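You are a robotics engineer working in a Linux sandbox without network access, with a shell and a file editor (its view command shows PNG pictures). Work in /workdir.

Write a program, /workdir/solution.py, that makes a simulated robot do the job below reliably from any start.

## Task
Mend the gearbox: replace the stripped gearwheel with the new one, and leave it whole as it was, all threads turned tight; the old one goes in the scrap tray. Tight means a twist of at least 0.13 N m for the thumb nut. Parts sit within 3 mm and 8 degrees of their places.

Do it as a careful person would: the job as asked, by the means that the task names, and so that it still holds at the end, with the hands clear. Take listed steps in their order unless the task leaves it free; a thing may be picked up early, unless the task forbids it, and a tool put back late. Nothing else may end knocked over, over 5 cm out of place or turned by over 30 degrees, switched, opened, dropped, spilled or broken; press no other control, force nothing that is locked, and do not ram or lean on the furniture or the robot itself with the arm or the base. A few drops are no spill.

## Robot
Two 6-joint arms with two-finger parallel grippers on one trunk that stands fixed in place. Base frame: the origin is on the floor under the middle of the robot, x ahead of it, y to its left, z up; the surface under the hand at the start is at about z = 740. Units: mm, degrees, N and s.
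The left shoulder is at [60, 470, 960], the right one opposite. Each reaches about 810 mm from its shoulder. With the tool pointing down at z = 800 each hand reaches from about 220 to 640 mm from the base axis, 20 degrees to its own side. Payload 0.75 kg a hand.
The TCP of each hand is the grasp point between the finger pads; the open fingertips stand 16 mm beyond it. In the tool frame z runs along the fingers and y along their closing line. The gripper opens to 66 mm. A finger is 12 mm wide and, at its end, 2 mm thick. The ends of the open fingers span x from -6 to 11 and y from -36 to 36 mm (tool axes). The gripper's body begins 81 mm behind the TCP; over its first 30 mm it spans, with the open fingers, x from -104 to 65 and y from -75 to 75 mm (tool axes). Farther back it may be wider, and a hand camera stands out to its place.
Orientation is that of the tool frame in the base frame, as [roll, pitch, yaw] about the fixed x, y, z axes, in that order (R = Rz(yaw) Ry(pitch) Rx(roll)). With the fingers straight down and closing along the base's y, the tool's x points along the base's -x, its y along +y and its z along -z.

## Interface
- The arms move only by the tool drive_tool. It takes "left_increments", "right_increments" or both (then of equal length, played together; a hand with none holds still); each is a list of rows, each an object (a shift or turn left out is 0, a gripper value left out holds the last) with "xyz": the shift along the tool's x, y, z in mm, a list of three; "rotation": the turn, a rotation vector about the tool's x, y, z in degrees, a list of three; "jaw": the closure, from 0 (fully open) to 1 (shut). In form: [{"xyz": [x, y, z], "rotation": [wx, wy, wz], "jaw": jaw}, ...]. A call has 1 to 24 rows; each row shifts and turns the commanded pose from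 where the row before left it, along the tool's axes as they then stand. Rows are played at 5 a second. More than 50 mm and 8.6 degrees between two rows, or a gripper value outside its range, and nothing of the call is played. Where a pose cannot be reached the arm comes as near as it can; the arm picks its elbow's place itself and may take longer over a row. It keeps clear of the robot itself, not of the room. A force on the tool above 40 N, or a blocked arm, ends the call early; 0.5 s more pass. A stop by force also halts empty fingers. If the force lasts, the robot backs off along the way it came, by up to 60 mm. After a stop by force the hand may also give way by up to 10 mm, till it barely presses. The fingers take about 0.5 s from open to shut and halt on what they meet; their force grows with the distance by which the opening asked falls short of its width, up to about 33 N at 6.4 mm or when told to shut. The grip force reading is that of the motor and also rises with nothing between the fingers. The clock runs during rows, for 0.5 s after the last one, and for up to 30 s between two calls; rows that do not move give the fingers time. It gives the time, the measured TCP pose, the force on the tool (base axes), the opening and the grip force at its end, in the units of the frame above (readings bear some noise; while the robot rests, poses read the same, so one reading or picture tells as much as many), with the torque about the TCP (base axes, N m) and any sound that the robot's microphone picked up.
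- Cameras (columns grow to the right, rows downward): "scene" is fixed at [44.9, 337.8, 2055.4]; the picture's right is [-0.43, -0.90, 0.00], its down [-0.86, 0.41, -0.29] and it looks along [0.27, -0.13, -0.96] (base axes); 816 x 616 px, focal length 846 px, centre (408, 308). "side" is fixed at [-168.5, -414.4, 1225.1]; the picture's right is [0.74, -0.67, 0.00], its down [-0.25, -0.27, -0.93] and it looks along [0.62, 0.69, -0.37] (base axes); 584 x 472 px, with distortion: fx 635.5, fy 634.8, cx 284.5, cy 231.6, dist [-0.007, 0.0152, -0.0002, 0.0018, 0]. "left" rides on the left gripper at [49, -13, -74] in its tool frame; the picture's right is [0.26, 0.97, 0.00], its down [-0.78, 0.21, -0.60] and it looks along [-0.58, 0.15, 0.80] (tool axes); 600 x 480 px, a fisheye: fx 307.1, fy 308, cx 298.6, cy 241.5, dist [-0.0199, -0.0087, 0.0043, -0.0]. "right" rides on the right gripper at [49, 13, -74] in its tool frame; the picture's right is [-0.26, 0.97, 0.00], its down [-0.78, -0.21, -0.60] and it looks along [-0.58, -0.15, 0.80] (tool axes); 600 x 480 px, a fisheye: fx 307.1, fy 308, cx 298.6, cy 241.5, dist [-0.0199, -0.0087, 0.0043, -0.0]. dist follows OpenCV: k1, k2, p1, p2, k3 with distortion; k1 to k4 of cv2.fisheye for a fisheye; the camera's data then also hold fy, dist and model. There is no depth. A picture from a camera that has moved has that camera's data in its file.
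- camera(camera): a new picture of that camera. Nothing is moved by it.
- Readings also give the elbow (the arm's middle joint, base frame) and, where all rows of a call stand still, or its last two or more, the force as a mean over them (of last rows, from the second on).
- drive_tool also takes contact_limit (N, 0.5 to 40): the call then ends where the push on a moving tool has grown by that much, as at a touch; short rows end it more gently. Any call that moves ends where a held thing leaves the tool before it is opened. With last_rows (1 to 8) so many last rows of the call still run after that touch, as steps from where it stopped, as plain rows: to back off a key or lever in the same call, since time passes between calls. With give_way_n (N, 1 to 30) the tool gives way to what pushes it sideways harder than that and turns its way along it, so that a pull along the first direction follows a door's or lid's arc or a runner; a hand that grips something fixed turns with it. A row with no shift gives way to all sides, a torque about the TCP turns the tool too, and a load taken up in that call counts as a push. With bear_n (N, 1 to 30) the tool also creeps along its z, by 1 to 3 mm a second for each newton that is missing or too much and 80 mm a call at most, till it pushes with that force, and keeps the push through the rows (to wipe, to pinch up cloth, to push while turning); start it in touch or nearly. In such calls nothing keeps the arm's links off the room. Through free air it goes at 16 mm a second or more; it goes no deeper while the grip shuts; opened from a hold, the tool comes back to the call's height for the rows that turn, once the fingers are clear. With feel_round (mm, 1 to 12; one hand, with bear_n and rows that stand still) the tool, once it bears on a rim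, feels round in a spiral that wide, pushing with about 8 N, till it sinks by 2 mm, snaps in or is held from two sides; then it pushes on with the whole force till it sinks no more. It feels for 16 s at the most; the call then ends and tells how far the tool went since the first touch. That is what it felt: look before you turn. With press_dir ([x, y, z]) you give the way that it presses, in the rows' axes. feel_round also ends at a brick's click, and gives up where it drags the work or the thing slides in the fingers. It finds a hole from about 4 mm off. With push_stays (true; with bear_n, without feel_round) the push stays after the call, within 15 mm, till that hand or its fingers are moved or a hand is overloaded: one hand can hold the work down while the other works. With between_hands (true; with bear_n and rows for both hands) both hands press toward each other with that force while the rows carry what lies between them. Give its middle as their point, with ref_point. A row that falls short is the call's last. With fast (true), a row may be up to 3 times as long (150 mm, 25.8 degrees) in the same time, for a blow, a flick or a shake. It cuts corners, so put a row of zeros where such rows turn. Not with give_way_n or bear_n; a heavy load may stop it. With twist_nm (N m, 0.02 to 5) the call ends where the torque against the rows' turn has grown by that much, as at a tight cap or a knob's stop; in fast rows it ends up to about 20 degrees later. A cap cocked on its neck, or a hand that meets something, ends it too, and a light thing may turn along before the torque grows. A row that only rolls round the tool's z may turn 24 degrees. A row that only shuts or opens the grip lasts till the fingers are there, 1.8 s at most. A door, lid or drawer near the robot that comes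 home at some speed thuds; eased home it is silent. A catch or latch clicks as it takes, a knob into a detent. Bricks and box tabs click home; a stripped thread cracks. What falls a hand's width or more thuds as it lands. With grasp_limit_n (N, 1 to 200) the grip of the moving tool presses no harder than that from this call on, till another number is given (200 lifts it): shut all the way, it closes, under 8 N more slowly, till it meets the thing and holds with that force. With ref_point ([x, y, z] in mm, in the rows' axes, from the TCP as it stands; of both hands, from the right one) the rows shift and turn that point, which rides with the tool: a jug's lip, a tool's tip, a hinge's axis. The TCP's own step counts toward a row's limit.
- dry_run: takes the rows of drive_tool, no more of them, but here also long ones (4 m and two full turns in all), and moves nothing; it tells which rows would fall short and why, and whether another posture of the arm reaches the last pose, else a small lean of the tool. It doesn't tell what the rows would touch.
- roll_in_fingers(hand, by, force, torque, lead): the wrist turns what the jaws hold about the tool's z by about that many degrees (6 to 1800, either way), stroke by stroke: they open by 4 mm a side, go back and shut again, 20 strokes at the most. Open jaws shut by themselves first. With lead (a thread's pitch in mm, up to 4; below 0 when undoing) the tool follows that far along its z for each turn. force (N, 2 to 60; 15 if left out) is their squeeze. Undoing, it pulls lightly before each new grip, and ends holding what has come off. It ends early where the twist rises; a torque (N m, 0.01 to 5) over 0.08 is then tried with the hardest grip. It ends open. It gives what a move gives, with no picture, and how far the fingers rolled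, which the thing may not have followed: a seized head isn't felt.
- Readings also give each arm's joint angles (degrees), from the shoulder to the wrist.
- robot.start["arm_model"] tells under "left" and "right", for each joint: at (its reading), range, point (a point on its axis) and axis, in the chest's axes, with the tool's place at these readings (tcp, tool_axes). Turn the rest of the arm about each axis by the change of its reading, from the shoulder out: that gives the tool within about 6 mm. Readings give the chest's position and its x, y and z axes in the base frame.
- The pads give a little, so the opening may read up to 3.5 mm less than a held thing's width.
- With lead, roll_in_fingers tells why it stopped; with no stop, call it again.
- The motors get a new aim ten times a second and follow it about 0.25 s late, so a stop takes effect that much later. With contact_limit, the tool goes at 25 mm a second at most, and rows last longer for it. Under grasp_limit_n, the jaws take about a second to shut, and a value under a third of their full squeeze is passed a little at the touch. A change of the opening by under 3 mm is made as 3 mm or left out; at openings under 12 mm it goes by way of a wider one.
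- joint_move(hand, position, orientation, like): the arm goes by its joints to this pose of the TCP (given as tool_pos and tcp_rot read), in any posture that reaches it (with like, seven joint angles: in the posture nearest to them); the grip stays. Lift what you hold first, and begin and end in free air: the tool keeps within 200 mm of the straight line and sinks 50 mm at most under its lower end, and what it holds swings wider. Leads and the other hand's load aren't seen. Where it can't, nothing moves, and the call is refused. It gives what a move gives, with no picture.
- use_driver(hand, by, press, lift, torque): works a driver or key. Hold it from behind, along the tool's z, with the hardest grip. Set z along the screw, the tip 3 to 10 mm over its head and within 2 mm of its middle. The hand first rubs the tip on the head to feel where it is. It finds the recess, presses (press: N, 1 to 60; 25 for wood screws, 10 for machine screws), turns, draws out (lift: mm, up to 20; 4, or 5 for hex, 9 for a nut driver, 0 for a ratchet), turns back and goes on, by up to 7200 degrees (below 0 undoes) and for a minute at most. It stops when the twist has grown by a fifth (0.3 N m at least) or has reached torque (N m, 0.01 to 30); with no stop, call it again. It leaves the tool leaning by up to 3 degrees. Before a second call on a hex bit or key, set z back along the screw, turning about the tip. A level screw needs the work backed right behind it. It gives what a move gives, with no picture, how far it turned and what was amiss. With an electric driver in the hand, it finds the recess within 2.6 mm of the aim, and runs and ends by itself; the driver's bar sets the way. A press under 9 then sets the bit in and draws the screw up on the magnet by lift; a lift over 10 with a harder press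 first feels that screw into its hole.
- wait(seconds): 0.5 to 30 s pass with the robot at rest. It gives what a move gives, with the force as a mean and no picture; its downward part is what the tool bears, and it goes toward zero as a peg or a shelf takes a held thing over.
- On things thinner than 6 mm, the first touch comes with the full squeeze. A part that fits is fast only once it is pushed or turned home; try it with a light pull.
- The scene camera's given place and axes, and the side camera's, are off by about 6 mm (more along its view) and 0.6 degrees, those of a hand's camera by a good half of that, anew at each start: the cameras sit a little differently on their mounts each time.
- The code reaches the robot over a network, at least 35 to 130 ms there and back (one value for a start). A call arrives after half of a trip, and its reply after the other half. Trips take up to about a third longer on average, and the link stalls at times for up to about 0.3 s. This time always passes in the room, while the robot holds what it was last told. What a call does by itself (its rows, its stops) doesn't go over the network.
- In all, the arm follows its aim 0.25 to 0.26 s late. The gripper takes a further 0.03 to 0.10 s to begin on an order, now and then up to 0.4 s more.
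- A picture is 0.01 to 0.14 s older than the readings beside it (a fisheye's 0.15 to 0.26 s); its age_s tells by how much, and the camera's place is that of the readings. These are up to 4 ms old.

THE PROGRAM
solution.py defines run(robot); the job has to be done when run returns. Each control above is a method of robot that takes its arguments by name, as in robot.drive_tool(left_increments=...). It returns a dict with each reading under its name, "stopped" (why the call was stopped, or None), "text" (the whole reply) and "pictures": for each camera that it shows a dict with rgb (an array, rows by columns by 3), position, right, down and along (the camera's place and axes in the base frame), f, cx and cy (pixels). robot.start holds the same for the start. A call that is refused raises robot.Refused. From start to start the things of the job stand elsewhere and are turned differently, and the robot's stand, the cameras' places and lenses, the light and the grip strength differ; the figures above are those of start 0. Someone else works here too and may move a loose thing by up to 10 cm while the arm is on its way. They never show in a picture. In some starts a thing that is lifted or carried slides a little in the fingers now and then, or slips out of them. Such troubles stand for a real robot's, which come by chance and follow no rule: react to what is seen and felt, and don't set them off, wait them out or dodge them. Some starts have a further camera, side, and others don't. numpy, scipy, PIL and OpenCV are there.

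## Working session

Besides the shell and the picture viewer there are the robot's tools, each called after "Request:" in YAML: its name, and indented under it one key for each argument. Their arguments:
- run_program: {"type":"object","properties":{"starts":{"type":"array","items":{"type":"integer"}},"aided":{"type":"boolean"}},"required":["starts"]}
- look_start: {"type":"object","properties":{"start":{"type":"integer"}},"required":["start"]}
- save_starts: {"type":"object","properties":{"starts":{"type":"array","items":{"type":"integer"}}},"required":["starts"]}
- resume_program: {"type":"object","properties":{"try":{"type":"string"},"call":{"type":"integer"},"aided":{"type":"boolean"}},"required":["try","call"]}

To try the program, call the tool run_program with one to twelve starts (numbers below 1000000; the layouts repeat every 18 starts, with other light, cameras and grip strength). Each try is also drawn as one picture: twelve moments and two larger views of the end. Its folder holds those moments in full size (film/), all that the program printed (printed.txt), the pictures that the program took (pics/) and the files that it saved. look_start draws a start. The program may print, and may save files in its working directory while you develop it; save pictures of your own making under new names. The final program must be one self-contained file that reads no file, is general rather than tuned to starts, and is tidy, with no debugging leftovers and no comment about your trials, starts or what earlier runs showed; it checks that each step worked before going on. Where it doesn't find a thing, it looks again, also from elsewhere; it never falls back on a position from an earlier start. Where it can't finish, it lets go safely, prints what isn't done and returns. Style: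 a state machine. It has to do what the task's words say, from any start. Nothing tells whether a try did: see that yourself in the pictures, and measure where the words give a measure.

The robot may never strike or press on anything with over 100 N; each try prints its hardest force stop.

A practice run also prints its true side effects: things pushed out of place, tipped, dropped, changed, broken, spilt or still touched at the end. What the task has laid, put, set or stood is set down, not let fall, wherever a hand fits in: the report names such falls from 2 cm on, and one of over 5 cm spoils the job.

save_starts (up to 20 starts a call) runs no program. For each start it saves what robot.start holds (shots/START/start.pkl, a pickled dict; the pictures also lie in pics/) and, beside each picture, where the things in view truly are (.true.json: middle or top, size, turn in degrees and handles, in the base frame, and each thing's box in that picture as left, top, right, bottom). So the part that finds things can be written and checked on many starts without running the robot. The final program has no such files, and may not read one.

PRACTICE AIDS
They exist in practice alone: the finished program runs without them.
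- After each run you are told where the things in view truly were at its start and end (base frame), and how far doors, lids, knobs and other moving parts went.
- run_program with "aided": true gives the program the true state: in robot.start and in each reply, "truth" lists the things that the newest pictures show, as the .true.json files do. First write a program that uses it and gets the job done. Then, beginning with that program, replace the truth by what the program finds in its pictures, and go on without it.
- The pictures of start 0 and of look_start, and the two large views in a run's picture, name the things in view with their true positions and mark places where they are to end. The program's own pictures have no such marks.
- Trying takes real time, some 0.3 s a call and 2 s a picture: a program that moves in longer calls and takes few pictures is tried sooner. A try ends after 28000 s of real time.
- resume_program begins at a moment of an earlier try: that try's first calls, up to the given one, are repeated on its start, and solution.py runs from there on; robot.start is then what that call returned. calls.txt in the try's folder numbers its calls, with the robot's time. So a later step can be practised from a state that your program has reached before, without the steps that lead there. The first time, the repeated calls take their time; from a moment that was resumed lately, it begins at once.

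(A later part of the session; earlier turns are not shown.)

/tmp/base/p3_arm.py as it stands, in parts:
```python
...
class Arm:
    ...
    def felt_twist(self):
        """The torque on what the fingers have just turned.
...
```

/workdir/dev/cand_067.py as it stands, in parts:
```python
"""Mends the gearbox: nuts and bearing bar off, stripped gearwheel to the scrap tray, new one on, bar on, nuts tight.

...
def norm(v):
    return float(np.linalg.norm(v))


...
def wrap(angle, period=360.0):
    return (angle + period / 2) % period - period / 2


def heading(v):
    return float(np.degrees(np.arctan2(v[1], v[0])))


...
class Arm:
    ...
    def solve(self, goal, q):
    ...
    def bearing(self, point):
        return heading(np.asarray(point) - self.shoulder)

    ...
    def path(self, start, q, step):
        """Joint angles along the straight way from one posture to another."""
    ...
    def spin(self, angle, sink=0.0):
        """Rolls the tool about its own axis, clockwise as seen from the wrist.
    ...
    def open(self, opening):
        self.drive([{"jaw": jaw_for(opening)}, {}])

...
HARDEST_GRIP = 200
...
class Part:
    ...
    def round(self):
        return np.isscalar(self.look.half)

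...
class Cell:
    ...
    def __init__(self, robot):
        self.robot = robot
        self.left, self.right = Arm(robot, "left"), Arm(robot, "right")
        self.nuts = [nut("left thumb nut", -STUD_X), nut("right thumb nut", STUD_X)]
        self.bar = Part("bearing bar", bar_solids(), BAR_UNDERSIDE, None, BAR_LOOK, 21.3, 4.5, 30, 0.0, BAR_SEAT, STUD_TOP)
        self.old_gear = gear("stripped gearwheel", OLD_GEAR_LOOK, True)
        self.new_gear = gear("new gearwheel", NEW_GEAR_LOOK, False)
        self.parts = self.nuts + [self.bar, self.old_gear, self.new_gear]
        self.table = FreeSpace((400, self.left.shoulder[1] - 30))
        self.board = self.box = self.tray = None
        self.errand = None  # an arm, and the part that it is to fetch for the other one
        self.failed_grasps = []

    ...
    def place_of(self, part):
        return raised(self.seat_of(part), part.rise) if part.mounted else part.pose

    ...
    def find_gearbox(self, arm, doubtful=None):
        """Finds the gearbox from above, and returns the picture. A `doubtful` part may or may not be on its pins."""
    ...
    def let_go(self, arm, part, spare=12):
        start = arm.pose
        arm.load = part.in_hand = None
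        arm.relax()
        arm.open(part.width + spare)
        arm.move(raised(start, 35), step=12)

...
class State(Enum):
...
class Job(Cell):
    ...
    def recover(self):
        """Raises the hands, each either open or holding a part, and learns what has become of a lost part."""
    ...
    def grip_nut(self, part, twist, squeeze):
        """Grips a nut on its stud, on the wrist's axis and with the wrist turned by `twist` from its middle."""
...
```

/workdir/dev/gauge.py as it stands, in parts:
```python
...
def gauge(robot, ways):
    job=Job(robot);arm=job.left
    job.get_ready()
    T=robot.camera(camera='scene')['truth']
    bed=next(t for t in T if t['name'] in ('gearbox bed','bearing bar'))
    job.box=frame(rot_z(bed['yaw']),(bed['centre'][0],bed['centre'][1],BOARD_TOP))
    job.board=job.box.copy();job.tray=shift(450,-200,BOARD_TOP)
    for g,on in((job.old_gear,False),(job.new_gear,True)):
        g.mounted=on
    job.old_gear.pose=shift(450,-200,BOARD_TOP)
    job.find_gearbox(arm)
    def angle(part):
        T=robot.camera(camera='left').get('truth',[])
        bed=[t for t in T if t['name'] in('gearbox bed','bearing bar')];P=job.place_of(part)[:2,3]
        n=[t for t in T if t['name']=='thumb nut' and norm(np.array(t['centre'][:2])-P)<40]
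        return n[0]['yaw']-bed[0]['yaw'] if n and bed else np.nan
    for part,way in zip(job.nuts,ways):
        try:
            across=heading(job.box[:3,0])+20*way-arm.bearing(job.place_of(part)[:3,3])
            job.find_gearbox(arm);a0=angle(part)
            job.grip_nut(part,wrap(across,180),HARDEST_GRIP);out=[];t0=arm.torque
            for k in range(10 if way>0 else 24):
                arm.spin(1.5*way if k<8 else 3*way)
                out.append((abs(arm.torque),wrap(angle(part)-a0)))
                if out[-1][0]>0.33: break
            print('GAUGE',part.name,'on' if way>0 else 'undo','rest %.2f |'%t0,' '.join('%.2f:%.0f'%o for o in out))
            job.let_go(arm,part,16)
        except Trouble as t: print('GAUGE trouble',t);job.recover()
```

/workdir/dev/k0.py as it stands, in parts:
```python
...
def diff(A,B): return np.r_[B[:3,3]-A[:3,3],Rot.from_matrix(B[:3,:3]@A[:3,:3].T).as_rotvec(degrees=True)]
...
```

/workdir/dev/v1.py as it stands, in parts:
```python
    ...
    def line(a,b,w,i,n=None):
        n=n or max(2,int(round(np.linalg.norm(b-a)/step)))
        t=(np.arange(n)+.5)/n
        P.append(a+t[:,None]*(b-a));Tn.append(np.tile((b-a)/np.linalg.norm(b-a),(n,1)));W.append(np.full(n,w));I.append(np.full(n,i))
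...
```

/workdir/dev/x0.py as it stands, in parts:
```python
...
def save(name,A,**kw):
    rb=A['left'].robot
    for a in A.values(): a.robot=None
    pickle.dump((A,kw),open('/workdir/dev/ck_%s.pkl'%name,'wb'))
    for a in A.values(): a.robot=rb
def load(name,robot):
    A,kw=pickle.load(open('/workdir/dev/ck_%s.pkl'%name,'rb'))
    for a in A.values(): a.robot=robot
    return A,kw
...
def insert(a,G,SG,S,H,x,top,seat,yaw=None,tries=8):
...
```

```bash
cd /workdir; cat > dev/gauge2.py <<'EOF'
import json
from cand_067 import *
class Gauged(Job):
    def put_back(job):
        arm=job.left;robot=job.robot
        def angle(part):
            T=robot.camera(camera='left').get('truth',[])
            bed=[t for t in T if t['name'] in('gearbox bed','bearing bar')];P=job.place_of(part)[:2,3]
            n=[t for t in T if t['name']=='thumb nut' and norm(np.array(t['centre'][:2])-P)<40]
            return n[0]['yaw']-bed[0]['yaw'] if n and bed else np.nan
        res=[]
        for part in job.nuts:
            try:
                across=heading(job.box[:3,0])-25-arm.bearing(job.place_of(part)[:3,3])
                job.find_gearbox(arm);a0=angle(part)
                job.grip_nut(part,wrap(across,180),HARDEST_GRIP);out=[]
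                for k in range(28):
                    arm.spin(-2 if k<16 else -4)
                    lag=arm.clockwise*(arm.solve(arm.aim,arm.joints)-arm.joints)[5]
                    out.append((float(lag),float(arm.torque),float(wrap(angle(part)-a0))))
                res.append(dict(name=part.name,twist=float(job.twists[part]),out=out,samples=[list(map(float,s)) for s in arm.roll_samples]))
                job.let_go(arm,part,16)
            except Trouble as t: print('GAUGE trouble',t);job.recover()
        json.dump(res,open('gauge.json','w'))
        print('gauged',[round(r['twist'],2) for r in res])
        return State.DONE
EOF
cat > solution.py <<'EOF'
import sys;sys.path.insert(0,'/workdir/dev')
import gauge2
def run(robot): gauge2.Gauged(robot).run()
EOF
cd dev; python -c "import gauge2"
```

```text
(no output)
```

Request:
run_program:
  starts: [199,200,201,202,203,204,205,206,207,208,209,210]
  aided: true

```text
start 199: the program ran to its end; ended at 1061 s after 724 calls; force stops 0; side effects: none; picture: runs/073_start199/film.png
truly, at the start (base frame, mm): gearbox bed middle [343.0, 23.0, 799.0], turned -62.0 degrees; idler gear middle [335.0, 38.0, 809.0], turned -62.0 degrees; gearwheel middle [495.0, 170.0, 753.0], turned -170.0 degrees; bearing bar middle [343.0, 23.0, 831.0], turned -62.0 degrees; thumb nut middle [314.0, 78.0, 843.0], turned -62.0 degrees; thumb nut middle [372.0, -32.0, 843.0], turned -62.0 degrees; stripped gearwheel middle [351.0, 8.0, 817.0], turned -62.0 degrees; scrap top [419.0, -137.0, 753.0], turned -113.0 degrees; gearbox work board middle [389.0, 4.0, 744.0], turned -78.0 degrees; scrap tray middle [419.0, -137.0, 760.0], turned -113.0 degrees; gearbox leaflet middle [719.0, -9.0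, 873.0], turned -91.0 degrees
truly, at the end (base frame, mm): gearbox bed middle [326.0, 61.0, 799.0], turned -62.0 degrees; idler gear middle [318.0, 76.0, 809.0], turned -62.0 degrees; gearwheel middle [334.0, 46.0, 817.0], turned -54.0 degrees; bearing bar middle [326.0, 62.0, 831.0], turned -62.0 degrees; thumb nut middle [297.0, 116.0, 843.0], turned -98.0 degrees; thumb nut middle [355.0, 7.0, 843.0], turned -53.0 degrees; stripped gearwheel middle [417.0, -136.0, 761.0], turned -125.0 degrees; scrap top [416.0, -134.0, 753.0], turned -113.0 degrees; gearbox work board middle [389.0, 4.0, 744.0], turned -78.0 degrees; scrap tray middle [416.0, -134.0, 760.0], turned -113.0 degrees; blue club t-shirt middle [514.0, -465.0, 775.0], its own corners (two of the hem, then the upper outer ends) [[538.0, -525.0, 741.0], [491.0, -474.0, 741.0], [525.0, -359.0, 741.0], [553.0, -440.0, 741.0]], the middle of its top edge [536.0, -449.0, 817.0], 17% lying open; gearbox leaflet middle [719.0, -9.0, 873.0], turned -91.0 degrees
While drawing the gearbox within reach: the new gearwheel is not where it was.
gauged [0.22, 0.24]

start 200: the program ran to its end; ended at 1023 s after 676 calls; force stops 0; side effects: none; picture: runs/073_start200/film.png
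truly, at the start (base frame, mm): gearbox bed middle [351.0, 24.0, 799.0], turned -75.0 degrees; idler gear middle [346.0, 41.0, 809.0], turned -75.0 degrees; gearwheel middle [490.0, 142.0, 757.0], turned -158.0 degrees; bearing bar middle [351.0, 24.0, 831.0], turned -75.0 degrees; thumb nut middle [334.0, 84.0, 843.0], turned -75.0 degrees; thumb nut middle [367.0, -35.0, 843.0], turned -75.0 degrees; stripped gearwheel middle [355.0, 8.0, 817.0], turned -75.0 degrees; scrap top [417.0, -156.0, 753.0], turned -91.0 degrees; scrap tray middle [417.0, -156.0, 760.0], turned -91.0 degrees; gearbox work board middle [381.0, 13.0, 744.0], turned -91.0 degrees; gearbox leaflet middle [665.0, 92.0, 873.0], turned -95.0 degrees; blue club t-shirt middle [464.0, -465.0, 775.0], its own corners (two of the hem, then the upper outer ends) [[489.0, -525.0, 741.0], [441.0, -474.0, 741.0], [475.0, -359.0, 741.0], [503.0, -440.0, 741.0]], the middle of its top edge [486.0, -449.0, 817.0], 17% lying open
truly, at the end (base frame, mm): gearbox bed middle [323.0, 73.0, 799.0], turned -75.0 degrees; idler gear middle [319.0, 89.0, 809.0], turned -76.0 degrees; gearwheel middle [327.0, 57.0, 817.0], turned -45.0 degrees; bearing bar middle [323.0, 74.0, 831.0], turned -75.0 degrees; thumb nut middle [307.0, 133.0, 843.0], turned -111.0 degrees; thumb nut middle [339.0, 13.0, 843.0], turned -137.0 degrees; stripped gearwheel middle [416.0, -154.0, 761.0], turned -111.0 degrees; scrap top [417.0, -156.0, 753.0], turned -91.0 degrees; gearbox work board middle [381.0, 13.0, 744.0], turned -91.0 degrees; scrap tray middle [417.0, -156.0, 760.0], turned -91.0 degrees; blue club t-shirt middle [464.0, -465.0, 775.0], its own corners (two of the hem, then the upper outer ends) [[489.0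, -525.0, 741.0], [441.0, -474.0, 741.0], [475.0, -359.0, 741.0], [503.0, -440.0, 741.0]], the middle of its top edge [486.0, -449.0, 817.0], 17% lying open; gearbox leaflet middle [665.0, 92.0, 873.0], turned -95.0 degrees
gauged [0.24, 0.24]

start 201: the program ran to its end; ended at 1034 s after 729 calls; force stops 0; side effects: none; picture: runs/073_start201/film.png
truly, at the start (base frame, mm): gearbox bed middle [337.0, 58.0, 799.0], turned -82.0 degrees; idler gear middle [335.0, 75.0, 809.0], turned -82.0 degrees; gearwheel middle [460.0, 145.0, 757.0], turned 149.0 degrees; bearing bar middle [337.0, 58.0, 831.0], turned -82.0 degrees; thumb nut middle [329.0, 120.0, 843.0], turned -82.0 degrees; thumb nut middle [346.0, -3.0, 843.0], turned -82.0 degrees; stripped gearwheel middle [340.0, 42.0, 817.0], turned -82.0 degrees; scrap top [417.0, -159.0, 753.0], turned 156.0 degrees; gearbox work board middle [391.0, -10.0, 744.0], turned -82.0 degrees; scrap tray middle [417.0, -159.0, 760.0], turned 156.0 degrees; gearbox leaflet middle [702.0, 39.0, 873.0], turned -95.0 degrees
truly, at the end (base frame, mm): gearbox bed middle [319.0, 71.0, 799.0], turned -85.0 degrees; idler gear middle [318.0, 88.0, 809.0], turned -85.0 degrees; gearwheel middle [321.0, 54.0, 817.0], turned 158.0 degrees; bearing bar middle [320.0, 71.0, 831.0], turned -85.0 degrees; thumb nut middle [314.0, 133.0, 843.0], turned -102.0 degrees; thumb nut middle [325.0, 9.0, 843.0], turned -146.0 degrees; stripped gearwheel middle [416.0, -160.0, 761.0], turned -119.0 degrees; scrap top [417.0, -159.0, 753.0], turned 156.0 degrees; gearbox work board middle [392.0, -10.0, 744.0], turned -82.0 degrees; scrap tray middle [417.0, -159.0, 760.0], turned 156.0 degrees; blue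 club t-shirt middle [464.0, -465.0, 775.0], its own corners (two of the hem, then the upper outer ends) [[488.0, -525.0, 741.0], [441.0, -474.0, 741.0], [475.0, -359.0, 741.0], [503.0, -440.0, 741.0]], the middle of its top edge [486.0, -449.0, 817.0], 17% lying open; gearbox leaflet middle [702.0, 39.0, 873.0], turned -95.0 degrees
gauged [0.22, 0.22]

start 202: the program ran to its end; ended at 1042 s after 676 calls; force stops 0; side effects: none; picture: runs/073_start202/film.png
truly, at the start (base frame, mm): gearbox bed middle [390.0, 69.0, 799.0], turned -71.0 degrees; idler gear middle [385.0, 85.0, 809.0], turned -71.0 degrees; gearwheel middle [512.0, 254.0, 757.0], turned -129.0 degrees; bearing bar middle [390.0, 69.0, 831.0], turned -71.0 degrees; thumb nut middle [371.0, 128.0, 843.0], turned -71.0 degrees; thumb nut middle [410.0, 10.0, 843.0], turned -71.0 degrees; stripped gearwheel middle [396.0, 53.0, 817.0], turned -71.0 degrees; scrap top [479.0, -106.0, 753.0], turned -83.0 degrees; scrap tray middle [479.0, -106.0, 760.0], turned -83.0 degrees; gearbox work board middle [419.0, 56.0, 744.0], turned -83.0 degrees
truly, at the end (base frame, mm): gearbox bed middle [356.0, 105.0, 799.0], turned -78.0 degrees; idler gear middle [352.0, 121.0, 809.0], turned -78.0 degrees; gearwheel middle [359.0, 88.0, 817.0], turned -114.0 degrees; bearing bar middle [355.0, 105.0, 831.0], turned -78.0 degrees; thumb nut middle [343.0, 165.0, 843.0], turned -14.0 degrees; thumb nut middle [369.0, 44.0, 843.0], turned -67.0 degrees; stripped gearwheel middle [478.0, -104.0, 761.0], turned -124.0 degrees; scrap top [479.0, -106.0, 753.0], turned -83.0 degrees; gearbox work board middle [419.0, 56.0, 744.0], turned -83.0 degrees; scrap tray middle [479.0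, -106.0, 760.0], turned -83.0 degrees; blue club t-shirt middle [564.0, -465.0, 775.0], its own corners (two of the hem, then the upper outer ends) [[588.0, -525.0, 741.0], [541.0, -474.0, 741.0], [575.0, -359.0, 741.0], [603.0, -440.0, 741.0]], the middle of its top edge [586.0, -449.0, 817.0], 17% lying open; gearbox leaflet middle [769.0, 40.0, 873.0], turned -72.0 degrees
gauged [0.22, 0.22]

start 203: the program ran to its end; ended at 1115 s after 743 calls; force stops 0; side effects: none; picture: runs/073_start203/film.png
truly, at the start (base frame, mm): gearbox bed middle [422.0, 57.0, 799.0], turned -128.0 degrees; idler gear middle [433.0, 71.0, 809.0], turned -128.0 degrees; gearwheel middle [489.0, 255.0, 757.0], turned -156.0 degrees; bearing bar middle [422.0, 57.0, 831.0], turned -128.0 degrees; thumb nut middle [460.0, 107.0, 843.0], turned -128.0 degrees; thumb nut middle [385.0, 8.0, 843.0], turned -128.0 degrees; stripped gearwheel middle [412.0, 44.0, 817.0], turned -128.0 degrees; scrap top [472.0, -118.0, 753.0], turned -108.0 degrees; gearbox work board middle [402.0, 26.0, 744.0], turned -90.0 degrees; scrap tray middle [472.0, -118.0, 760.0], turned -108.0 degrees; gearbox leaflet middle [653.0, 168.0, 873.0], turned -90.0 degrees
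truly, at the end (base frame, mm): gearbox bed middle [405.0, 76.0, 799.0], turned -130.0 degrees; idler gear middle [416.0, 89.0, 809.0], turned -130.0 degrees; gearwheel middle [394.0, 63.0, 817.0], turned -105.0 degrees; bearing bar middle [405.0, 76.0, 831.0], turned -130.0 degrees; thumb nut middle [445.0, 123.0, 843.0], turned 146.0 degrees; thumb nut middle [365.0, 28.0, 843.0], turned -74.0 degrees; stripped gearwheel middle [473.0, -114.0, 761.0], turned 168.0 degrees; scrap top [473.0, -114.0, 753.0], turned -109.0 degrees; gearbox work board middle [403.0, 25.0, 744.0], turned -90.0 degrees; scrap tray middle [473.0, -114.0, 760.0], turned -109.0 degrees; blue club t-shirt middle [464.0, -465.0, 775.0], its own corners (two of the hem, then the upper outer ends) [[488.0, -525.0, 741.0], [441.0, -474.0, 741.0], [475.0, -359.0, 741.0], [503.0, -440.0, 741.0]], the middle of its top edge [486.0, -449.0, 817.0], 17% lying open; gearbox leaflet middle [653.0, 168.0, 873.0], turned -90.0 degrees
gauged [0.23, 0.22]

start 204: the program ran to its end; ended at 1143 s after 789 calls; force stops 0; side effects: none; picture: runs/073_start204/film.png
truly, at the start (base frame, mm): gearbox bed middle [466.0, 35.0, 799.0], turned -96.0 degrees; idler gear middle [467.0, 52.0, 809.0], turned -96.0 degrees; gearwheel middle [356.0, 112.0, 757.0], turned -20.0 degrees; bearing bar middle [466.0, 35.0, 831.0], turned -96.0 degrees; thumb nut middle [472.0, 97.0, 843.0], turned -96.0 degrees; thumb nut middle [459.0, -26.0, 843.0], turned -96.0 degrees; stripped gearwheel middle [464.0, 18.0, 817.0], turned -96.0 degrees; scrap top [442.0, -119.0, 753.0], turned -114.0 degrees; scrap tray middle [442.0, -119.0, 760.0], turned -114.0 degrees; gearbox work board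 middle [426.0, 32.0, 744.0], turned -98.0 degrees
truly, at the end (base frame, mm): gearbox bed middle [401.0, 86.0, 799.0], turned -125.0 degrees; idler gear middle [411.0, 100.0, 809.0], turned -125.0 degrees; gearwheel middle [391.0, 72.0, 817.0], turned -78.0 degrees; bearing bar middle [401.0, 86.0, 831.0], turned -125.0 degrees; thumb nut middle [436.0, 137.0, 843.0], turned 174.0 degrees; thumb nut middle [365.0, 35.0, 843.0], turned -144.0 degrees; stripped gearwheel middle [441.0, -120.0, 761.0], turned -141.0 degrees; scrap top [443.0, -119.0, 753.0], turned -114.0 degrees; gearbox work board middle [427.0, 32.0, 744.0], turned -98.0 degrees; scrap tray middle [443.0, -119.0, 760.0], turned -114.0 degrees; blue club t-shirt middle [564.0, -465.0, 775.0], its own corners (two of the hem, then the upper outer ends) [[588.0, -525.0, 741.0], [541.0, -474.0, 741.0], [575.0, -359.0, 741.0], [603.0, -440.0, 741.0]], the middle of its top edge [586.0, -449.0, 817.0], 17% lying open; gearbox leaflet middle [781.0, 115.0, 873.0], turned -99.0 degrees
gauged [0.21, 0.22]

start 205: the program ran to its end; ended at 1101 s after 740 calls; force stops 0; side effects: none; picture: runs/073_start205/film.png
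truly, at the start (base frame, mm): gearbox bed middle [347.0, 99.0, 799.0], turned -55.0 degrees; idler gear middle [337.0, 112.0, 809.0], turned -55.0 degrees; gearwheel middle [501.0, 230.0, 757.0], turned -21.0 degrees; bearing bar middle [347.0, 99.0, 831.0], turned -55.0 degrees; thumb nut middle [311.0, 149.0, 843.0], turned -55.0 degrees; thumb nut middle [383.0, 48.0, 843.0], turned -55.0 degrees; stripped gearwheel middle [357.0, 85.0, 817.0], turned -55.0 degrees; scrap top [341.0, -84.0, 753.0], turned 92.0 degrees; scrap tray middle [341.0, -84.0, 760.0], turned 92.0 degrees; gearbox work board middle [352.0, 70.0, 744.0], turned -101.0 degrees; gearbox leaflet middle [696.0, 15.0, 873.0], turned -96.0 degrees
truly, at the end (base frame, mm): gearbox bed middle [343.0, 109.0, 799.0], turned -58.0 degrees; idler gear middle [334.0, 123.0, 809.0], turned -58.0 degrees; gearwheel middle [352.0, 94.0, 817.0], turned 26.0 degrees; bearing bar middle [343.0, 109.0, 831.0], turned -58.0 degrees; thumb nut middle [310.0, 161.0, 843.0], turned 15.0 degrees; thumb nut middle [376.0, 56.0, 843.0], turned -47.0 degrees; stripped gearwheel middle [333.0, -72.0, 761.0], turned -63.0 degrees; scrap top [341.0, -84.0, 753.0], turned 92.0 degrees; gearbox work board middle [352.0, 70.0, 744.0], turned -101.0 degrees; scrap tray middle [341.0, -84.0, 760.0], turned 92.0 degrees; blue club t-shirt middle [464.0, -465.0, 775.0], its own corners (two of the hem, then the upper outer ends) [[488.0, -525.0, 741.0], [441.0, -474.0, 741.0], [475.0, -359.0, 741.0], [503.0, -440.0, 741.0]], the middle of its top edge [486.0, -449.0, 817.0], 17% lying open; gearbox leaflet middle [696.0, 15.0, 873.0], turned -96.0 degrees
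While fitting the bearing bar: the bearing bar is not where it was.
gauged [0.24, 0.23]

start 206: the program ran to its end; ended at 1145 s after 763 calls; force stops 0; side effects: none; picture: runs/073_start206/film.png
truly, at the start (base frame, mm): gearbox bed middle [427.0, 67.0, 799.0], turned -89.0 degrees; idler gear middle [427.0, 84.0, 809.0], turned -89.0 degrees; gearwheel middle [412.0, 219.0, 757.0], turned -49.0 degrees; bearing bar middle [427.0, 67.0, 831.0], turned -89.0 degrees; thumb nut middle [426.0, 129.0, 843.0], turned -89.0 degrees; thumb nut middle [429.0, 5.0, 843.0], turned -89.0 degrees; stripped gearwheel middle [428.0, 50.0, 817.0], turned -89.0 degrees; scrap top [472.0, -93.0, 753.0], turned 166.0 degrees; scrap tray middle [472.0, -93.0, 760.0], turned 166.0 degrees; gearbox work board middle [430.0, 40.0, 744.0], turned -92.0 degrees
truly, at the end (base frame, mm): gearbox bed middle [366.0, 103.0, 799.0], turned -91.0 degrees; idler gear middle [366.0, 120.0, 809.0], turned -92.0 degrees; gearwheel middle [365.0, 86.0, 817.0], turned 128.0 degrees; bearing bar middle [366.0, 103.0, 831.0], turned -92.0 degrees; thumb nut middle [367.0, 165.0, 843.0], turned -109.0 degrees; thumb nut middle [364.0, 41.0, 843.0], turned -108.0 degrees; stripped gearwheel middle [473.0, -91.0, 761.0], turned -150.0 degrees; scrap top [472.0, -93.0, 753.0], turned 166.0 degrees; gearbox work board middle [430.0, 40.0, 744.0], turned -92.0 degrees; scrap tray middle [472.0, -93.0, 760.0], turned 166.0 degrees; blue club t-shirt middle [514.0, -415.0, 775.0], its own corners (two of the hem, then the upper outer ends) [[538.0, -475.0, 741.0], [491.0, -424.0, 741.0], [525.0, -309.0, 741.0], [553.0, -390.0, 741.0]], the middle of its top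 edge [536.0, -399.0, 817.0], 17% lying open; gearbox leaflet middle [722.0, 84.0, 873.0], turned -83.0 degrees
gauged [0.22, 0.22]

start 207: the program ran to its end; ended at 1117 s after 810 calls; force stops 0; side effects: none; picture: runs/073_start207/film.png
truly, at the start (base frame, mm): gearbox bed middle [402.0, 69.0, 799.0], turned -81.0 degrees; idler gear middle [400.0, 86.0, 809.0], turned -81.0 degrees; gearwheel middle [550.0, 230.0, 757.0], turned 35.0 degrees; bearing bar middle [402.0, 69.0, 831.0], turned -81.0 degrees; thumb nut middle [393.0, 130.0, 843.0], turned -81.0 degrees; thumb nut middle [411.0, 8.0, 843.0], turned -81.0 degrees; stripped gearwheel middle [405.0, 52.0, 817.0], turned -81.0 degrees; scrap top [457.0, -85.0, 753.0], turned -96.0 degrees; scrap tray middle [457.0, -85.0, 760.0], turned -96.0 degrees; gearbox work board middle [434.0, 87.0, 744.0], turned -96.0 degrees
truly, at the end (base frame, mm): gearbox bed middle [371.0, 94.0, 799.0], turned -99.0 degrees; idler gear middle [374.0, 110.0, 809.0], turned -99.0 degrees; gearwheel middle [368.0, 77.0, 817.0], turned 49.0 degrees; bearing bar middle [371.0, 94.0, 831.0], turned -99.0 degrees; thumb nut middle [381.0, 155.0, 843.0], turned -70.0 degrees; thumb nut middle [361.0, 33.0, 843.0], turned -71.0 degrees; stripped gearwheel middle [456.0, -83.0, 761.0], turned -126.0 degrees; scrap top [455.0, -83.0, 753.0], turned -96.0 degrees; gearbox work board middle [434.0, 87.0, 744.0], turned -96.0 degrees; scrap tray middle [455.0, -83.0, 760.0], turned -96.0 degrees; blue club t-shirt middle [514.0, -415.0, 775.0], its own corners (two of the hem, then the upper outer ends) [[539.0, -474.0, 741.0], [491.0, -424.0, 741.0], [525.0, -309.0, 741.0], [553.0, -390.0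, 741.0]], the middle of its top edge [536.0, -399.0, 817.0], 17% lying open; gearbox leaflet middle [724.0, 117.0, 873.0], turned -82.0 degrees
gauged [0.21, 0.23]

start 208: the program ran to its end; ended at 1158 s after 797 calls; force stops 0; side effects: none; picture: runs/073_start208/film.png
truly, at the start (base frame, mm): gearbox bed middle [412.0, 81.0, 799.0], turned -68.0 degrees; idler gear middle [406.0, 96.0, 809.0], turned -68.0 degrees; gearwheel middle [543.0, 60.0, 757.0], turned -173.0 degrees; bearing bar middle [412.0, 81.0, 831.0], turned -68.0 degrees; thumb nut middle [389.0, 138.0, 843.0], turned -68.0 degrees; thumb nut middle [435.0, 23.0, 843.0], turned -68.0 degrees; stripped gearwheel middle [419.0, 65.0, 817.0], turned -68.0 degrees; scrap top [448.0, -94.0, 753.0], turned 33.0 degrees; scrap tray middle [448.0, -94.0, 760.0], turned 33.0 degrees; gearbox work board middle [431.0, 48.0, 744.0], turned -95.0 degrees; blue club t-shirt middle [514.0, -415.0, 775.0], its own corners (two of the hem, then the upper outer ends) [[539.0, -474.0, 741.0], [491.0, -424.0, 741.0], [525.0, -309.0, 741.0], [553.0, -390.0, 741.0]], the middle of its top edge [536.0, -399.0, 817.0], 17% lying open
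truly, at the end (base frame, mm): gearbox bed middle [380.0, 96.0, 799.0], turned -101.0 degrees; idler gear middle [384.0, 113.0, 809.0], turned -101.0 degrees; gearwheel middle [377.0, 80.0, 817.0], turned 153.0 degrees; bearing bar middle [380.0, 97.0, 831.0], turned -101.0 degrees; thumb nut middle [393.0, 157.0, 843.0], turned -121.0 degrees; thumb nut middle [368.0, 36.0, 843.0], turned -137.0 degrees; stripped gearwheel middle [446.0, -97.0, 761.0], turned -115.0 degrees; scrap top [448.0, -94.0, 753.0], turned 33.0 degrees; gearbox work board middle [431.0, 47.0, 744.0], turned -95.0 degrees; scrap tray middle [448.0, -94.0, 760.0], turned 33.0 degrees; blue club t-shirt middle [514.0, -415.0, 775.0], its own corners (two of the hem, then the upper outer ends) [[539.0, -474.0, 741.0], [491.0, -424.0, 741.0], [525.0, -309.0, 741.0], [553.0, -390.0, 741.0]], the middle of its top edge [536.0, -399.0, 817.0], 17% lying open; gearbox leaflet middle [765.0, 44.0, 873.0], turned -86.0 degrees
gauged [0.23, 0.24]

start 209: the program ran to its end; ended at 994 s after 672 calls; force stops 0; side effects: none; picture: runs/073_start209/film.png
truly, at the start (base frame, mm): gearbox bed middle [407.0, 74.0, 799.0], turned -104.0 degrees; idler gear middle [411.0, 91.0, 809.0], turned -104.0 degrees; gearwheel middle [510.0, 122.0, 757.0], turned -79.0 degrees; bearing bar middle [406.0, 74.0, 831.0], turned -104.0 degrees; thumb nut middle [422.0, 134.0, 843.0], turned -104.0 degrees; thumb nut middle [391.0, 14.0, 843.0], turned -104.0 degrees; stripped gearwheel middle [402.0, 58.0, 817.0], turned -104.0 degrees; scrap top [459.0, -111.0, 753.0], turned -93.0 degrees; scrap tray middle [459.0, -111.0, 760.0], turned -93.0 degrees; gearbox work board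 middle [428.0, 59.0, 744.0], turned -93.0 degrees; blue club t-shirt middle [514.0, -415.0, 775.0], its own corners (two of the hem, then the upper outer ends) [[538.0, -475.0, 741.0], [491.0, -424.0, 741.0], [525.0, -309.0, 741.0], [553.0, -390.0, 741.0]], the middle of its top edge [536.0, -399.0, 817.0], 17% lying open
truly, at the end (base frame, mm): gearbox bed middle [382.0, 82.0, 799.0], turned -116.0 degrees; idler gear middle [390.0, 97.0, 809.0], turned -116.0 degrees; gearwheel middle [375.0, 67.0, 817.0], turned -94.0 degrees; bearing bar middle [382.0, 82.0, 831.0], turned -116.0 degrees; thumb nut middle [410.0, 138.0, 843.0], turned 165.0 degrees; thumb nut middle [355.0, 26.0, 843.0], turned 179.0 degrees; stripped gearwheel middle [458.0, -110.0, 761.0], turned -133.0 degrees; scrap top [460.0, -111.0, 753.0], turned -93.0 degrees; gearbox work board middle [428.0, 58.0, 744.0], turned -93.0 degrees; scrap tray middle [460.0, -111.0, 760.0], turned -93.0 degrees; blue club t-shirt middle [514.0, -415.0, 775.0], its own corners (two of the hem, then the upper outer ends) [[538.0, -475.0, 741.0], [491.0, -424.0, 741.0], [525.0, -309.0, 741.0], [553.0, -390.0, 741.0]], the middle of its top edge [536.0, -399.0, 817.0], 17% lying open; gearbox leaflet middle [763.0, 60.0, 873.0], turned -95.0 degrees
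gauged [0.22, 0.23]

start 210: the program ran to its end; ended at 1127 s after 792 calls; force stops 0; side effects: none; picture: runs/073_start210/film.png
truly, at the start (base frame, mm): gearbox bed middle [384.0, 77.0, 799.0], turned -83.0 degrees; idler gear middle [382.0, 94.0, 809.0], turned -83.0 degrees; gearwheel middle [411.0, 267.0, 757.0], turned 91.0 degrees; bearing bar middle [384.0, 77.0, 831.0], turned -83.0 degrees; thumb nut middle [377.0, 139.0, 843.0], turned -83.0 degrees; thumb nut middle [392.0, 15.0, 843.0], turned -83.0 degrees; stripped gearwheel middle [386.0, 60.0, 817.0], turned -83.0 degrees; scrap top [398.0, -131.0, 753.0], turned -100.0 degrees; scrap tray middle [398.0, -131.0, 760.0], turned -100.0 degrees; gearbox work board middle [389.0, 42.0, 744.0], turned -100.0 degrees; gearbox leaflet middle [671.0, 192.0, 873.0], turned -90.0 degrees; tape measure middle [650.0, 604.0, 773.0], turned -115.0 degrees; enamel mug middle [750.0, 514.0, 780.0], turned -40.0 degrees; blue club t-shirt middle [464.0, -415.0, 775.0], its own corners (two of the hem, then the upper outer ends) [[488.0, -475.0, 741.0], [441.0, -424.0, 741.0], [475.0, -309.0, 741.0], [503.0, -390.0, 741.0]], the middle of its top edge [486.0, -399.0, 817.0], 17% lying open
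truly, at the end (base frame, mm): gearbox bed middle [352.0, 94.0, 799.0], turned -91.0 degrees; idler gear middle [352.0, 111.0, 809.0], turned -91.0 degrees; gearwheel middle [351.0, 77.0, 817.0], turned 47.0 degrees; bearing bar middle [352.0, 93.0, 831.0], turned -91.0 degrees; thumb nut middle [353.0, 156.0, 843.0], turned -65.0 degrees; thumb nut middle [351.0, 32.0, 843.0], turned 163.0 degrees; stripped gearwheel middle [398.0, -131.0, 761.0], turned -115.0 degrees; scrap top [399.0, -131.0, 753.0], turned -100.0 degrees; gearbox work board middle [389.0, 42.0, 744.0], turned -100.0 degrees; scrap tray middle [399.0, -131.0, 760.0], turned -100.0 degrees; blue club t-shirt middle [464.0, -415.0, 775.0], its own corners (two of the hem, then the upper outer ends) [[488.0, -475.0, 741.0], [441.0, -424.0, 741.0], [475.0, -309.0, 741.0], [503.0, -390.0, 741.0]], the middle of its top edge [486.0, -399.0, 817.0], 17% lying open; gearbox leaflet middle [671.0, 192.0, 873.0], turned -90.0 degrees
gauged [0.22, 0.23]
```

```bash
cd /workdir; cp dev/cand_067.py solution.py
cat > dev/t47.py <<'EOF'
import json,glob,sys,numpy as np
from PIL import Image,ImageDraw
rows=[]
for f in sorted(glob.glob('/workdir/runs/%s_*/gauge.json'%sys.argv[1])):
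    for r in json.load(open(f)):
        lag,tq,ang=np.array(r['out']).T
        l,t=np.array(r['samples']).T
        k=(np.r_[l,lag]@np.r_[t,tq])/(np.r_[l,lag]@np.r_[l,lag])
        T=np.abs(lag*k)
        moving=np.r_[False,np.diff(ang)>=1.5]&(ang>=2)
        best=None
        for th in np.arange(10,70,0.5):
            A=np.c_[np.clip(th-ang[moving],0,None),np.ones(moving.sum())]
            c,res,*_=np.linalg.lstsq(A,T[moving],rcond=None)
            e=((A@c-T[moving])**2).sum()
            if best is None or e<best[0]: best=(e,th,c)
        e,th,c=best
        rows.append((f[-14:-11],r['name'][:5],r['twist'],th,c[0],c[1],c[0]*th,k,ang[-1],ang,T,np.abs(tq)))
        print('%s %s printed %.2f  seat at %.1f deg  slope %.4f  friction %.3f  undo twist %.3f  k %.3f end %.0f rms %.3f'%(rows[-1][:9]+(np.sqrt(e/moving.sum()),)))
a=np.array([r[2:7] for r in rows]);print('mean',a.mean(0).round(4),'\nsd',a.std(0).round(4),'\nmin',a.min(0).round(4))
W=Image.new('RGB',(1500,4*220),'white');d=ImageDraw.Draw(W)
for i,r in enumerate(rows):
    x0,y0=i%6*250+15,i//6*220+200
    d.line([(x0,y0-180),(x0,y0),(x0+225,y0)],fill='black');d.line([(x0,y0-600*(.13+r[5])),(x0+225,y0-600*(.13+r[5]))],fill='green')
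    d.text((x0+60,y0-185),'%s %s %.2f'%r[:3],fill='black')
    for a_,T,q in zip(*r[9:]):
        d.ellipse([x0+a_*2.8-2,y0-T*600-2,x0+a_*2.8+2,y0-T*600+2],fill='red');d.ellipse([x0+a_*2.8-1,y0-q*600-1,x0+a_*2.8+1,y0-q*600+1],fill='blue')
W.save('/tmp/a.png')
EOF
python dev/t47.py 073
```

```text
199 left  printed 0.22  seat at 23.0 deg  slope 0.0077  friction 0.066  undo twist 0.177  k 0.127 end 79 rms 0.035
199 right printed 0.24  seat at 36.0 deg  slope 0.0048  friction 0.029  undo twist 0.174  k 0.132 end 68 rms 0.016
200 left  printed 0.24  seat at 31.0 deg  slope 0.0052  friction 0.067  undo twist 0.162  k 0.135 end 78 rms 0.033
200 right printed 0.24  seat at 33.0 deg  slope 0.0039  friction 0.086  undo twist 0.128  k 0.134 end 71 rms 0.019
201 left  printed 0.22  seat at 30.0 deg  slope 0.0058  friction 0.058  undo twist 0.173  k 0.137 end 68 rms 0.018
201 right printed 0.22  seat at 25.5 deg  slope 0.0086  friction 0.059  undo twist 0.220  k 0.137 end 80 rms 0.020
202 left  printed 0.22  seat at 23.0 deg  slope 0.0064  friction 0.073  undo twist 0.146  k 0.136 end 77 rms 0.027
202 right printed 0.22  seat at 37.0 deg  slope 0.0044  friction 0.042  undo twist 0.165  k 0.139 end 79 rms 0.019
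203 left  printed 0.23  seat at 21.0 deg  slope 0.0061  friction 0.061  undo twist 0.128  k 0.129 end 79 rms 0.024
203 right printed 0.22  seat at 25.0 deg  slope 0.0070  friction 0.085  undo twist 0.175  k 0.126 end 72 rms 0.021
204 left  printed 0.21  seat at 19.5 deg  slope 0.0066  friction 0.058  undo twist 0.129  k 0.126 end 77 rms 0.025
204 right printed 0.22  seat at 27.0 deg  slope 0.0058  friction 0.034  undo twist 0.156  k 0.132 end 77 rms 0.019
205 left  printed 0.24  seat at 18.5 deg  slope 0.0083  friction 0.086  undo twist 0.153  k 0.126 end 67 rms 0.026
205 right printed 0.23  seat at 29.5 deg  slope 0.0049  friction 0.056  undo twist 0.145  k 0.131 end 69 rms 0.018
206 left  printed 0.22  seat at 26.5 deg  slope 0.0088  friction 0.063  undo twist 0.234  k 0.139 end 63 rms 0.025
206 right printed 0.22  seat at 38.0 deg  slope 0.0032  friction 0.041  undo twist 0.123  k 0.135 end 66 rms 0.026
207 left  printed 0.21  seat at 30.5 deg  slope 0.0058  friction 0.023  undo twist 0.177  k 0.132 end 78 rms 0.016
207 right printed 0.23  seat at 43.0 deg  slope 0.0053  friction 0.033  undo twist 0.227  k 0.132 end 69 rms 0.018
208 left  printed 0.23  seat at 22.5 deg  slope 0.0077  friction 0.071  undo twist 0.174  k 0.129 end 62 rms 0.025
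208 right printed 0.24  seat at 29.5 deg  slope 0.0047  friction 0.050  undo twist 0.139  k 0.131 end 63 rms 0.025
209 left  printed 0.22  seat at 30.0 deg  slope 0.0044  friction 0.056  undo twist 0.132  k 0.135 end 72 rms 0.022
209 right printed 0.23  seat at 21.0 deg  slope 0.0090  friction 0.049  undo twist 0.189  k 0.136 end 78 rms 0.022
210 left  printed 0.22  seat at 27.0 deg  slope 0.0063  friction 0.038  undo twist 0.170  k 0.128 end 63 rms 0.019
210 right printed 0.23  seat at 22.5 deg  slope 0.0068  friction 0.048  undo twist 0.152  k 0.126 end 70 rms 0.022
mean [2.25500e-01 2.78958e+01 6.20000e-03 5.55000e-02 1.64500e-01] 
sd [8.8000e-03 6.1678e+00 1.6000e-03 1.7400e-02 2.9900e-02] 
min [2.135e-01 1.850e+01 3.200e-03 2.250e-02 1.229e-01]
```

View /tmp/a.png

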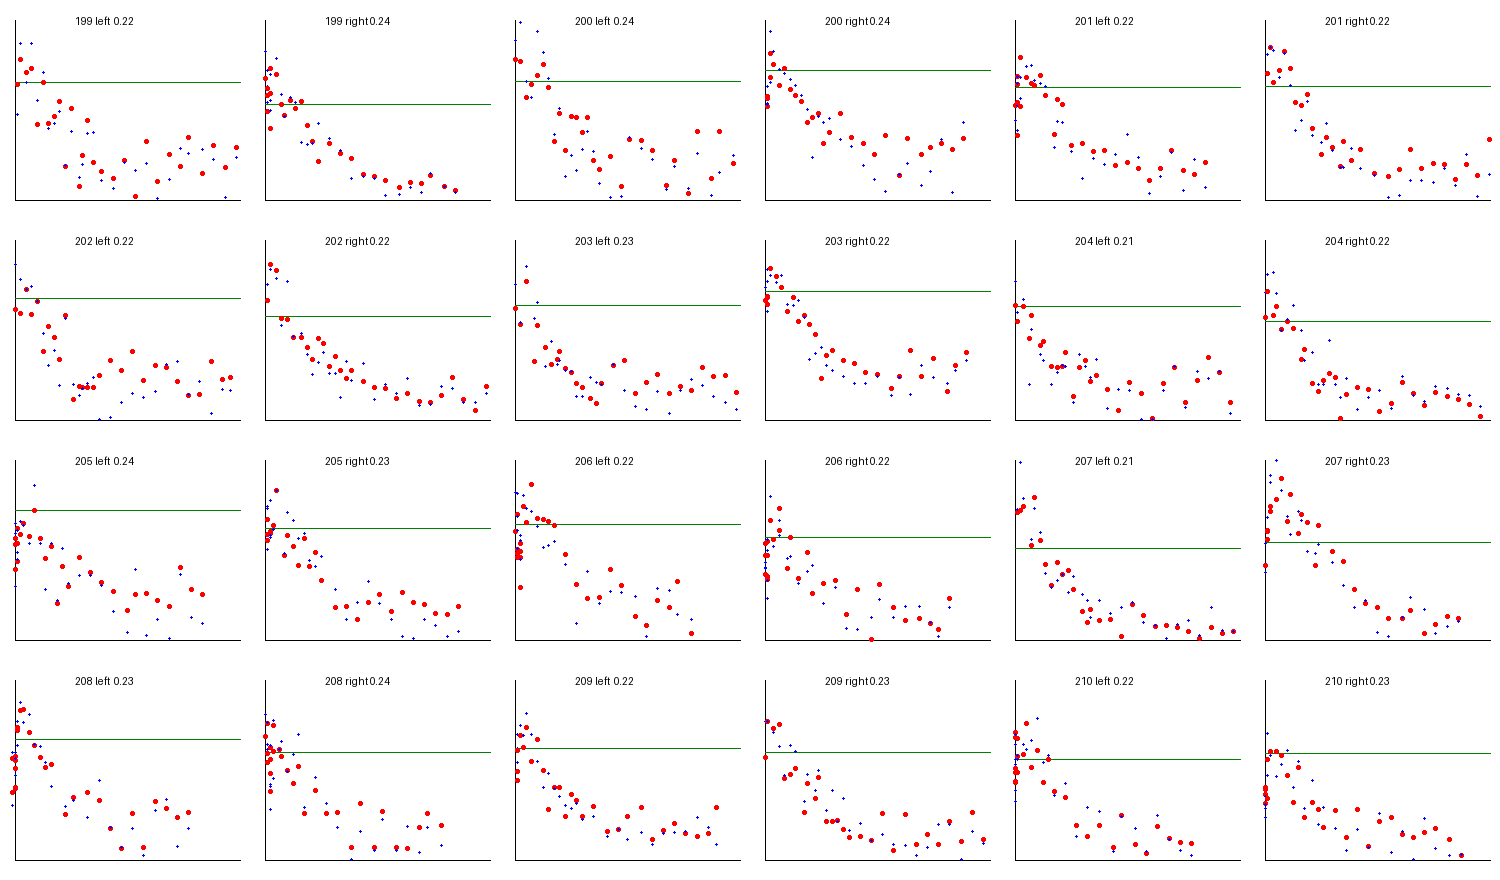

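```bash
cd /workdir
cat > dev/gauge3.py <<'EOF'
import json
from cand_067 import *
from gauge2 import Gauged
LOG=[]
class Hard(Gauged):
    def truth(job,part):
        x=job.robot.camera(camera='left');T=x.get('truth',[])
        bed=[t for t in T if t['name'] in('bearing bar',)];P=job.place_of(part)[:2,3]
        n=[t for t in T if t['name']=='thumb nut' and norm(np.array(t['centre'][:2])-P)<40]
        return (n[0]['yaw']-bed[0]['yaw'],bed[0]['yaw']) if n and bed else (np.nan,np.nan)
    def tighten(job,part):
        arm=job.left;greatest=0;b0=None;log=[];done=False
        for stroke in range(3):
            across=heading(job.box[:3,0])+20-arm.bearing(job.place_of(part)[:3,3])
            job.grip_nut(part,wrap(across,180),HARDEST_GRIP)
            if b0 is None: b0=job.truth(part)[1]
            for k in range(17):
                arm.spin(3);f=arm.felt_twist();a,b=job.truth(part)
                log.append([stroke,float(f),*map(float,arm.roll_samples[-1]),float(a),float(wrap(b-b0))]);greatest=max(greatest,f)
                if abs(wrap(b-b0))>7: done=True;break
            if done: break
        job.let_go(arm,part,16)
        LOG.append(dict(name=part.name,log=log));json.dump(LOG,open('tighten.json','w'))
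        return greatest
EOF
python - <<'EOF'
s=open('/workdir/dev/gauge2.py').read()
s=s.replace("range(28)","range(32)").replace("twist=float(job.twists[part]),","twist=float(job.twists[part]),a0=float(a0),")
open('/workdir/dev/gauge2.py','w').write(s)
EOF
cat > solution.py <<'EOF'
import sys;sys.path.insert(0,'/workdir/dev')
import gauge3
def run(robot): gauge3.Hard(robot).run()
EOF
cd dev; python -c "import gauge3"; sed -n '/def let_go/,/^    def [a-z]/p;/def find_gearbox/,/^    def [a-z]/p;/def fix(/,/^    def [a-z]/p' p7_job.py;  sed -n '/def shut/,/^    def [a-z]/p;/def relax/,/^    def [a-z]/p' p3_arm.py
```

```text
    def fix(self, arm):
        """Takes a close look at the gearbox, and returns the picture."""
        picture, solids, others = arm.picture(), self.gearbox(), self.load_of(arm)
        seen, score = locate(picture, solids, self.box, SEEN_BEFORE, others, 10)
        if score < GOOD_FIT + 0.15:
            note("   weak", score)
            wider = locate(picture, solids, self.box, FIRST_SIGHT, others, 50, (-4, 0, 4), (-4, 0, 4))
            if wider[1] > score + 0.05:
                seen, score = wider
        snap("fix", picture, arm, G=self.box, M=seen, S=solids, others=others)
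        note("   score", score)
        if score < GOOD_FIT:
            raise Trouble("the gearbox is not where it was")
        self.accept_gearbox(arm, seen)
        picture.pose = arm.pose @ arm.mount
        return picture

    def learn_roll(self, arm):
    def find_gearbox(self, arm, doubtful=None):
        """Finds the gearbox from above, and returns the picture. A `doubtful` part may or may not be on its pins."""
        self.make_way(arm)
        solids = self.gearbox()
        for picture in self.pictures_around(arm, apply(self.box, (doubtful.x if doubtful else 0, 0, 60)), 130):
            others = self.load_of(arm)
            if doubtful:
                others.append((doubtful.solids, raised(self.seat_of(doubtful), doubtful.thread)))
            for guesses in self.gearbox_guesses(picture):
                if len(guesses) > 1:
                    slid = sorted((slide(picture, solids, guess, 45, others) for guess in guesses), key=lambda s: -s[0])
                    guesses = [levelled(pose, BOARD_TOP) for _, pose in slid[:5]]
                seen, score = best_fit(locate(picture, solids, guess, FIRST_SIGHT, others, 50, (-4, 0, 4), (-8, 0, 8))
                                       for guess in guesses)
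                snap("findbox", picture, arm, G=self.box, M=seen, S=solids, others=others)
                note("   find box", score)
                if score > GOOD_FIT + 0.1:
                    self.accept_gearbox(arm, seen)
                    if not arm.roll_known:
                        self.learn_roll(arm)
                        return self.find_gearbox(arm, doubtful)
                    picture.pose = arm.pose @ arm.mount
                    return picture
        raise Trouble("the gearbox cannot be found")

    def floor_at(self, point):
    def let_go(self, arm, part, spare=12):
        start = arm.pose
        arm.load = part.in_hand = None
        arm.relax()
        arm.open(part.width + spare)
        arm.move(raised(start, 35), step=12)

    def set_down(self, arm, part, point, stances):
    def relax(self):
        self.drive(rows_through(self.aim, [self.command(self.joints, 0)]))

    def open(self, opening):
    def shut(self, force):
        self.drive([{"jaw": 1.0}, {}], grasp_limit_n=force)

    def picture(self):
```

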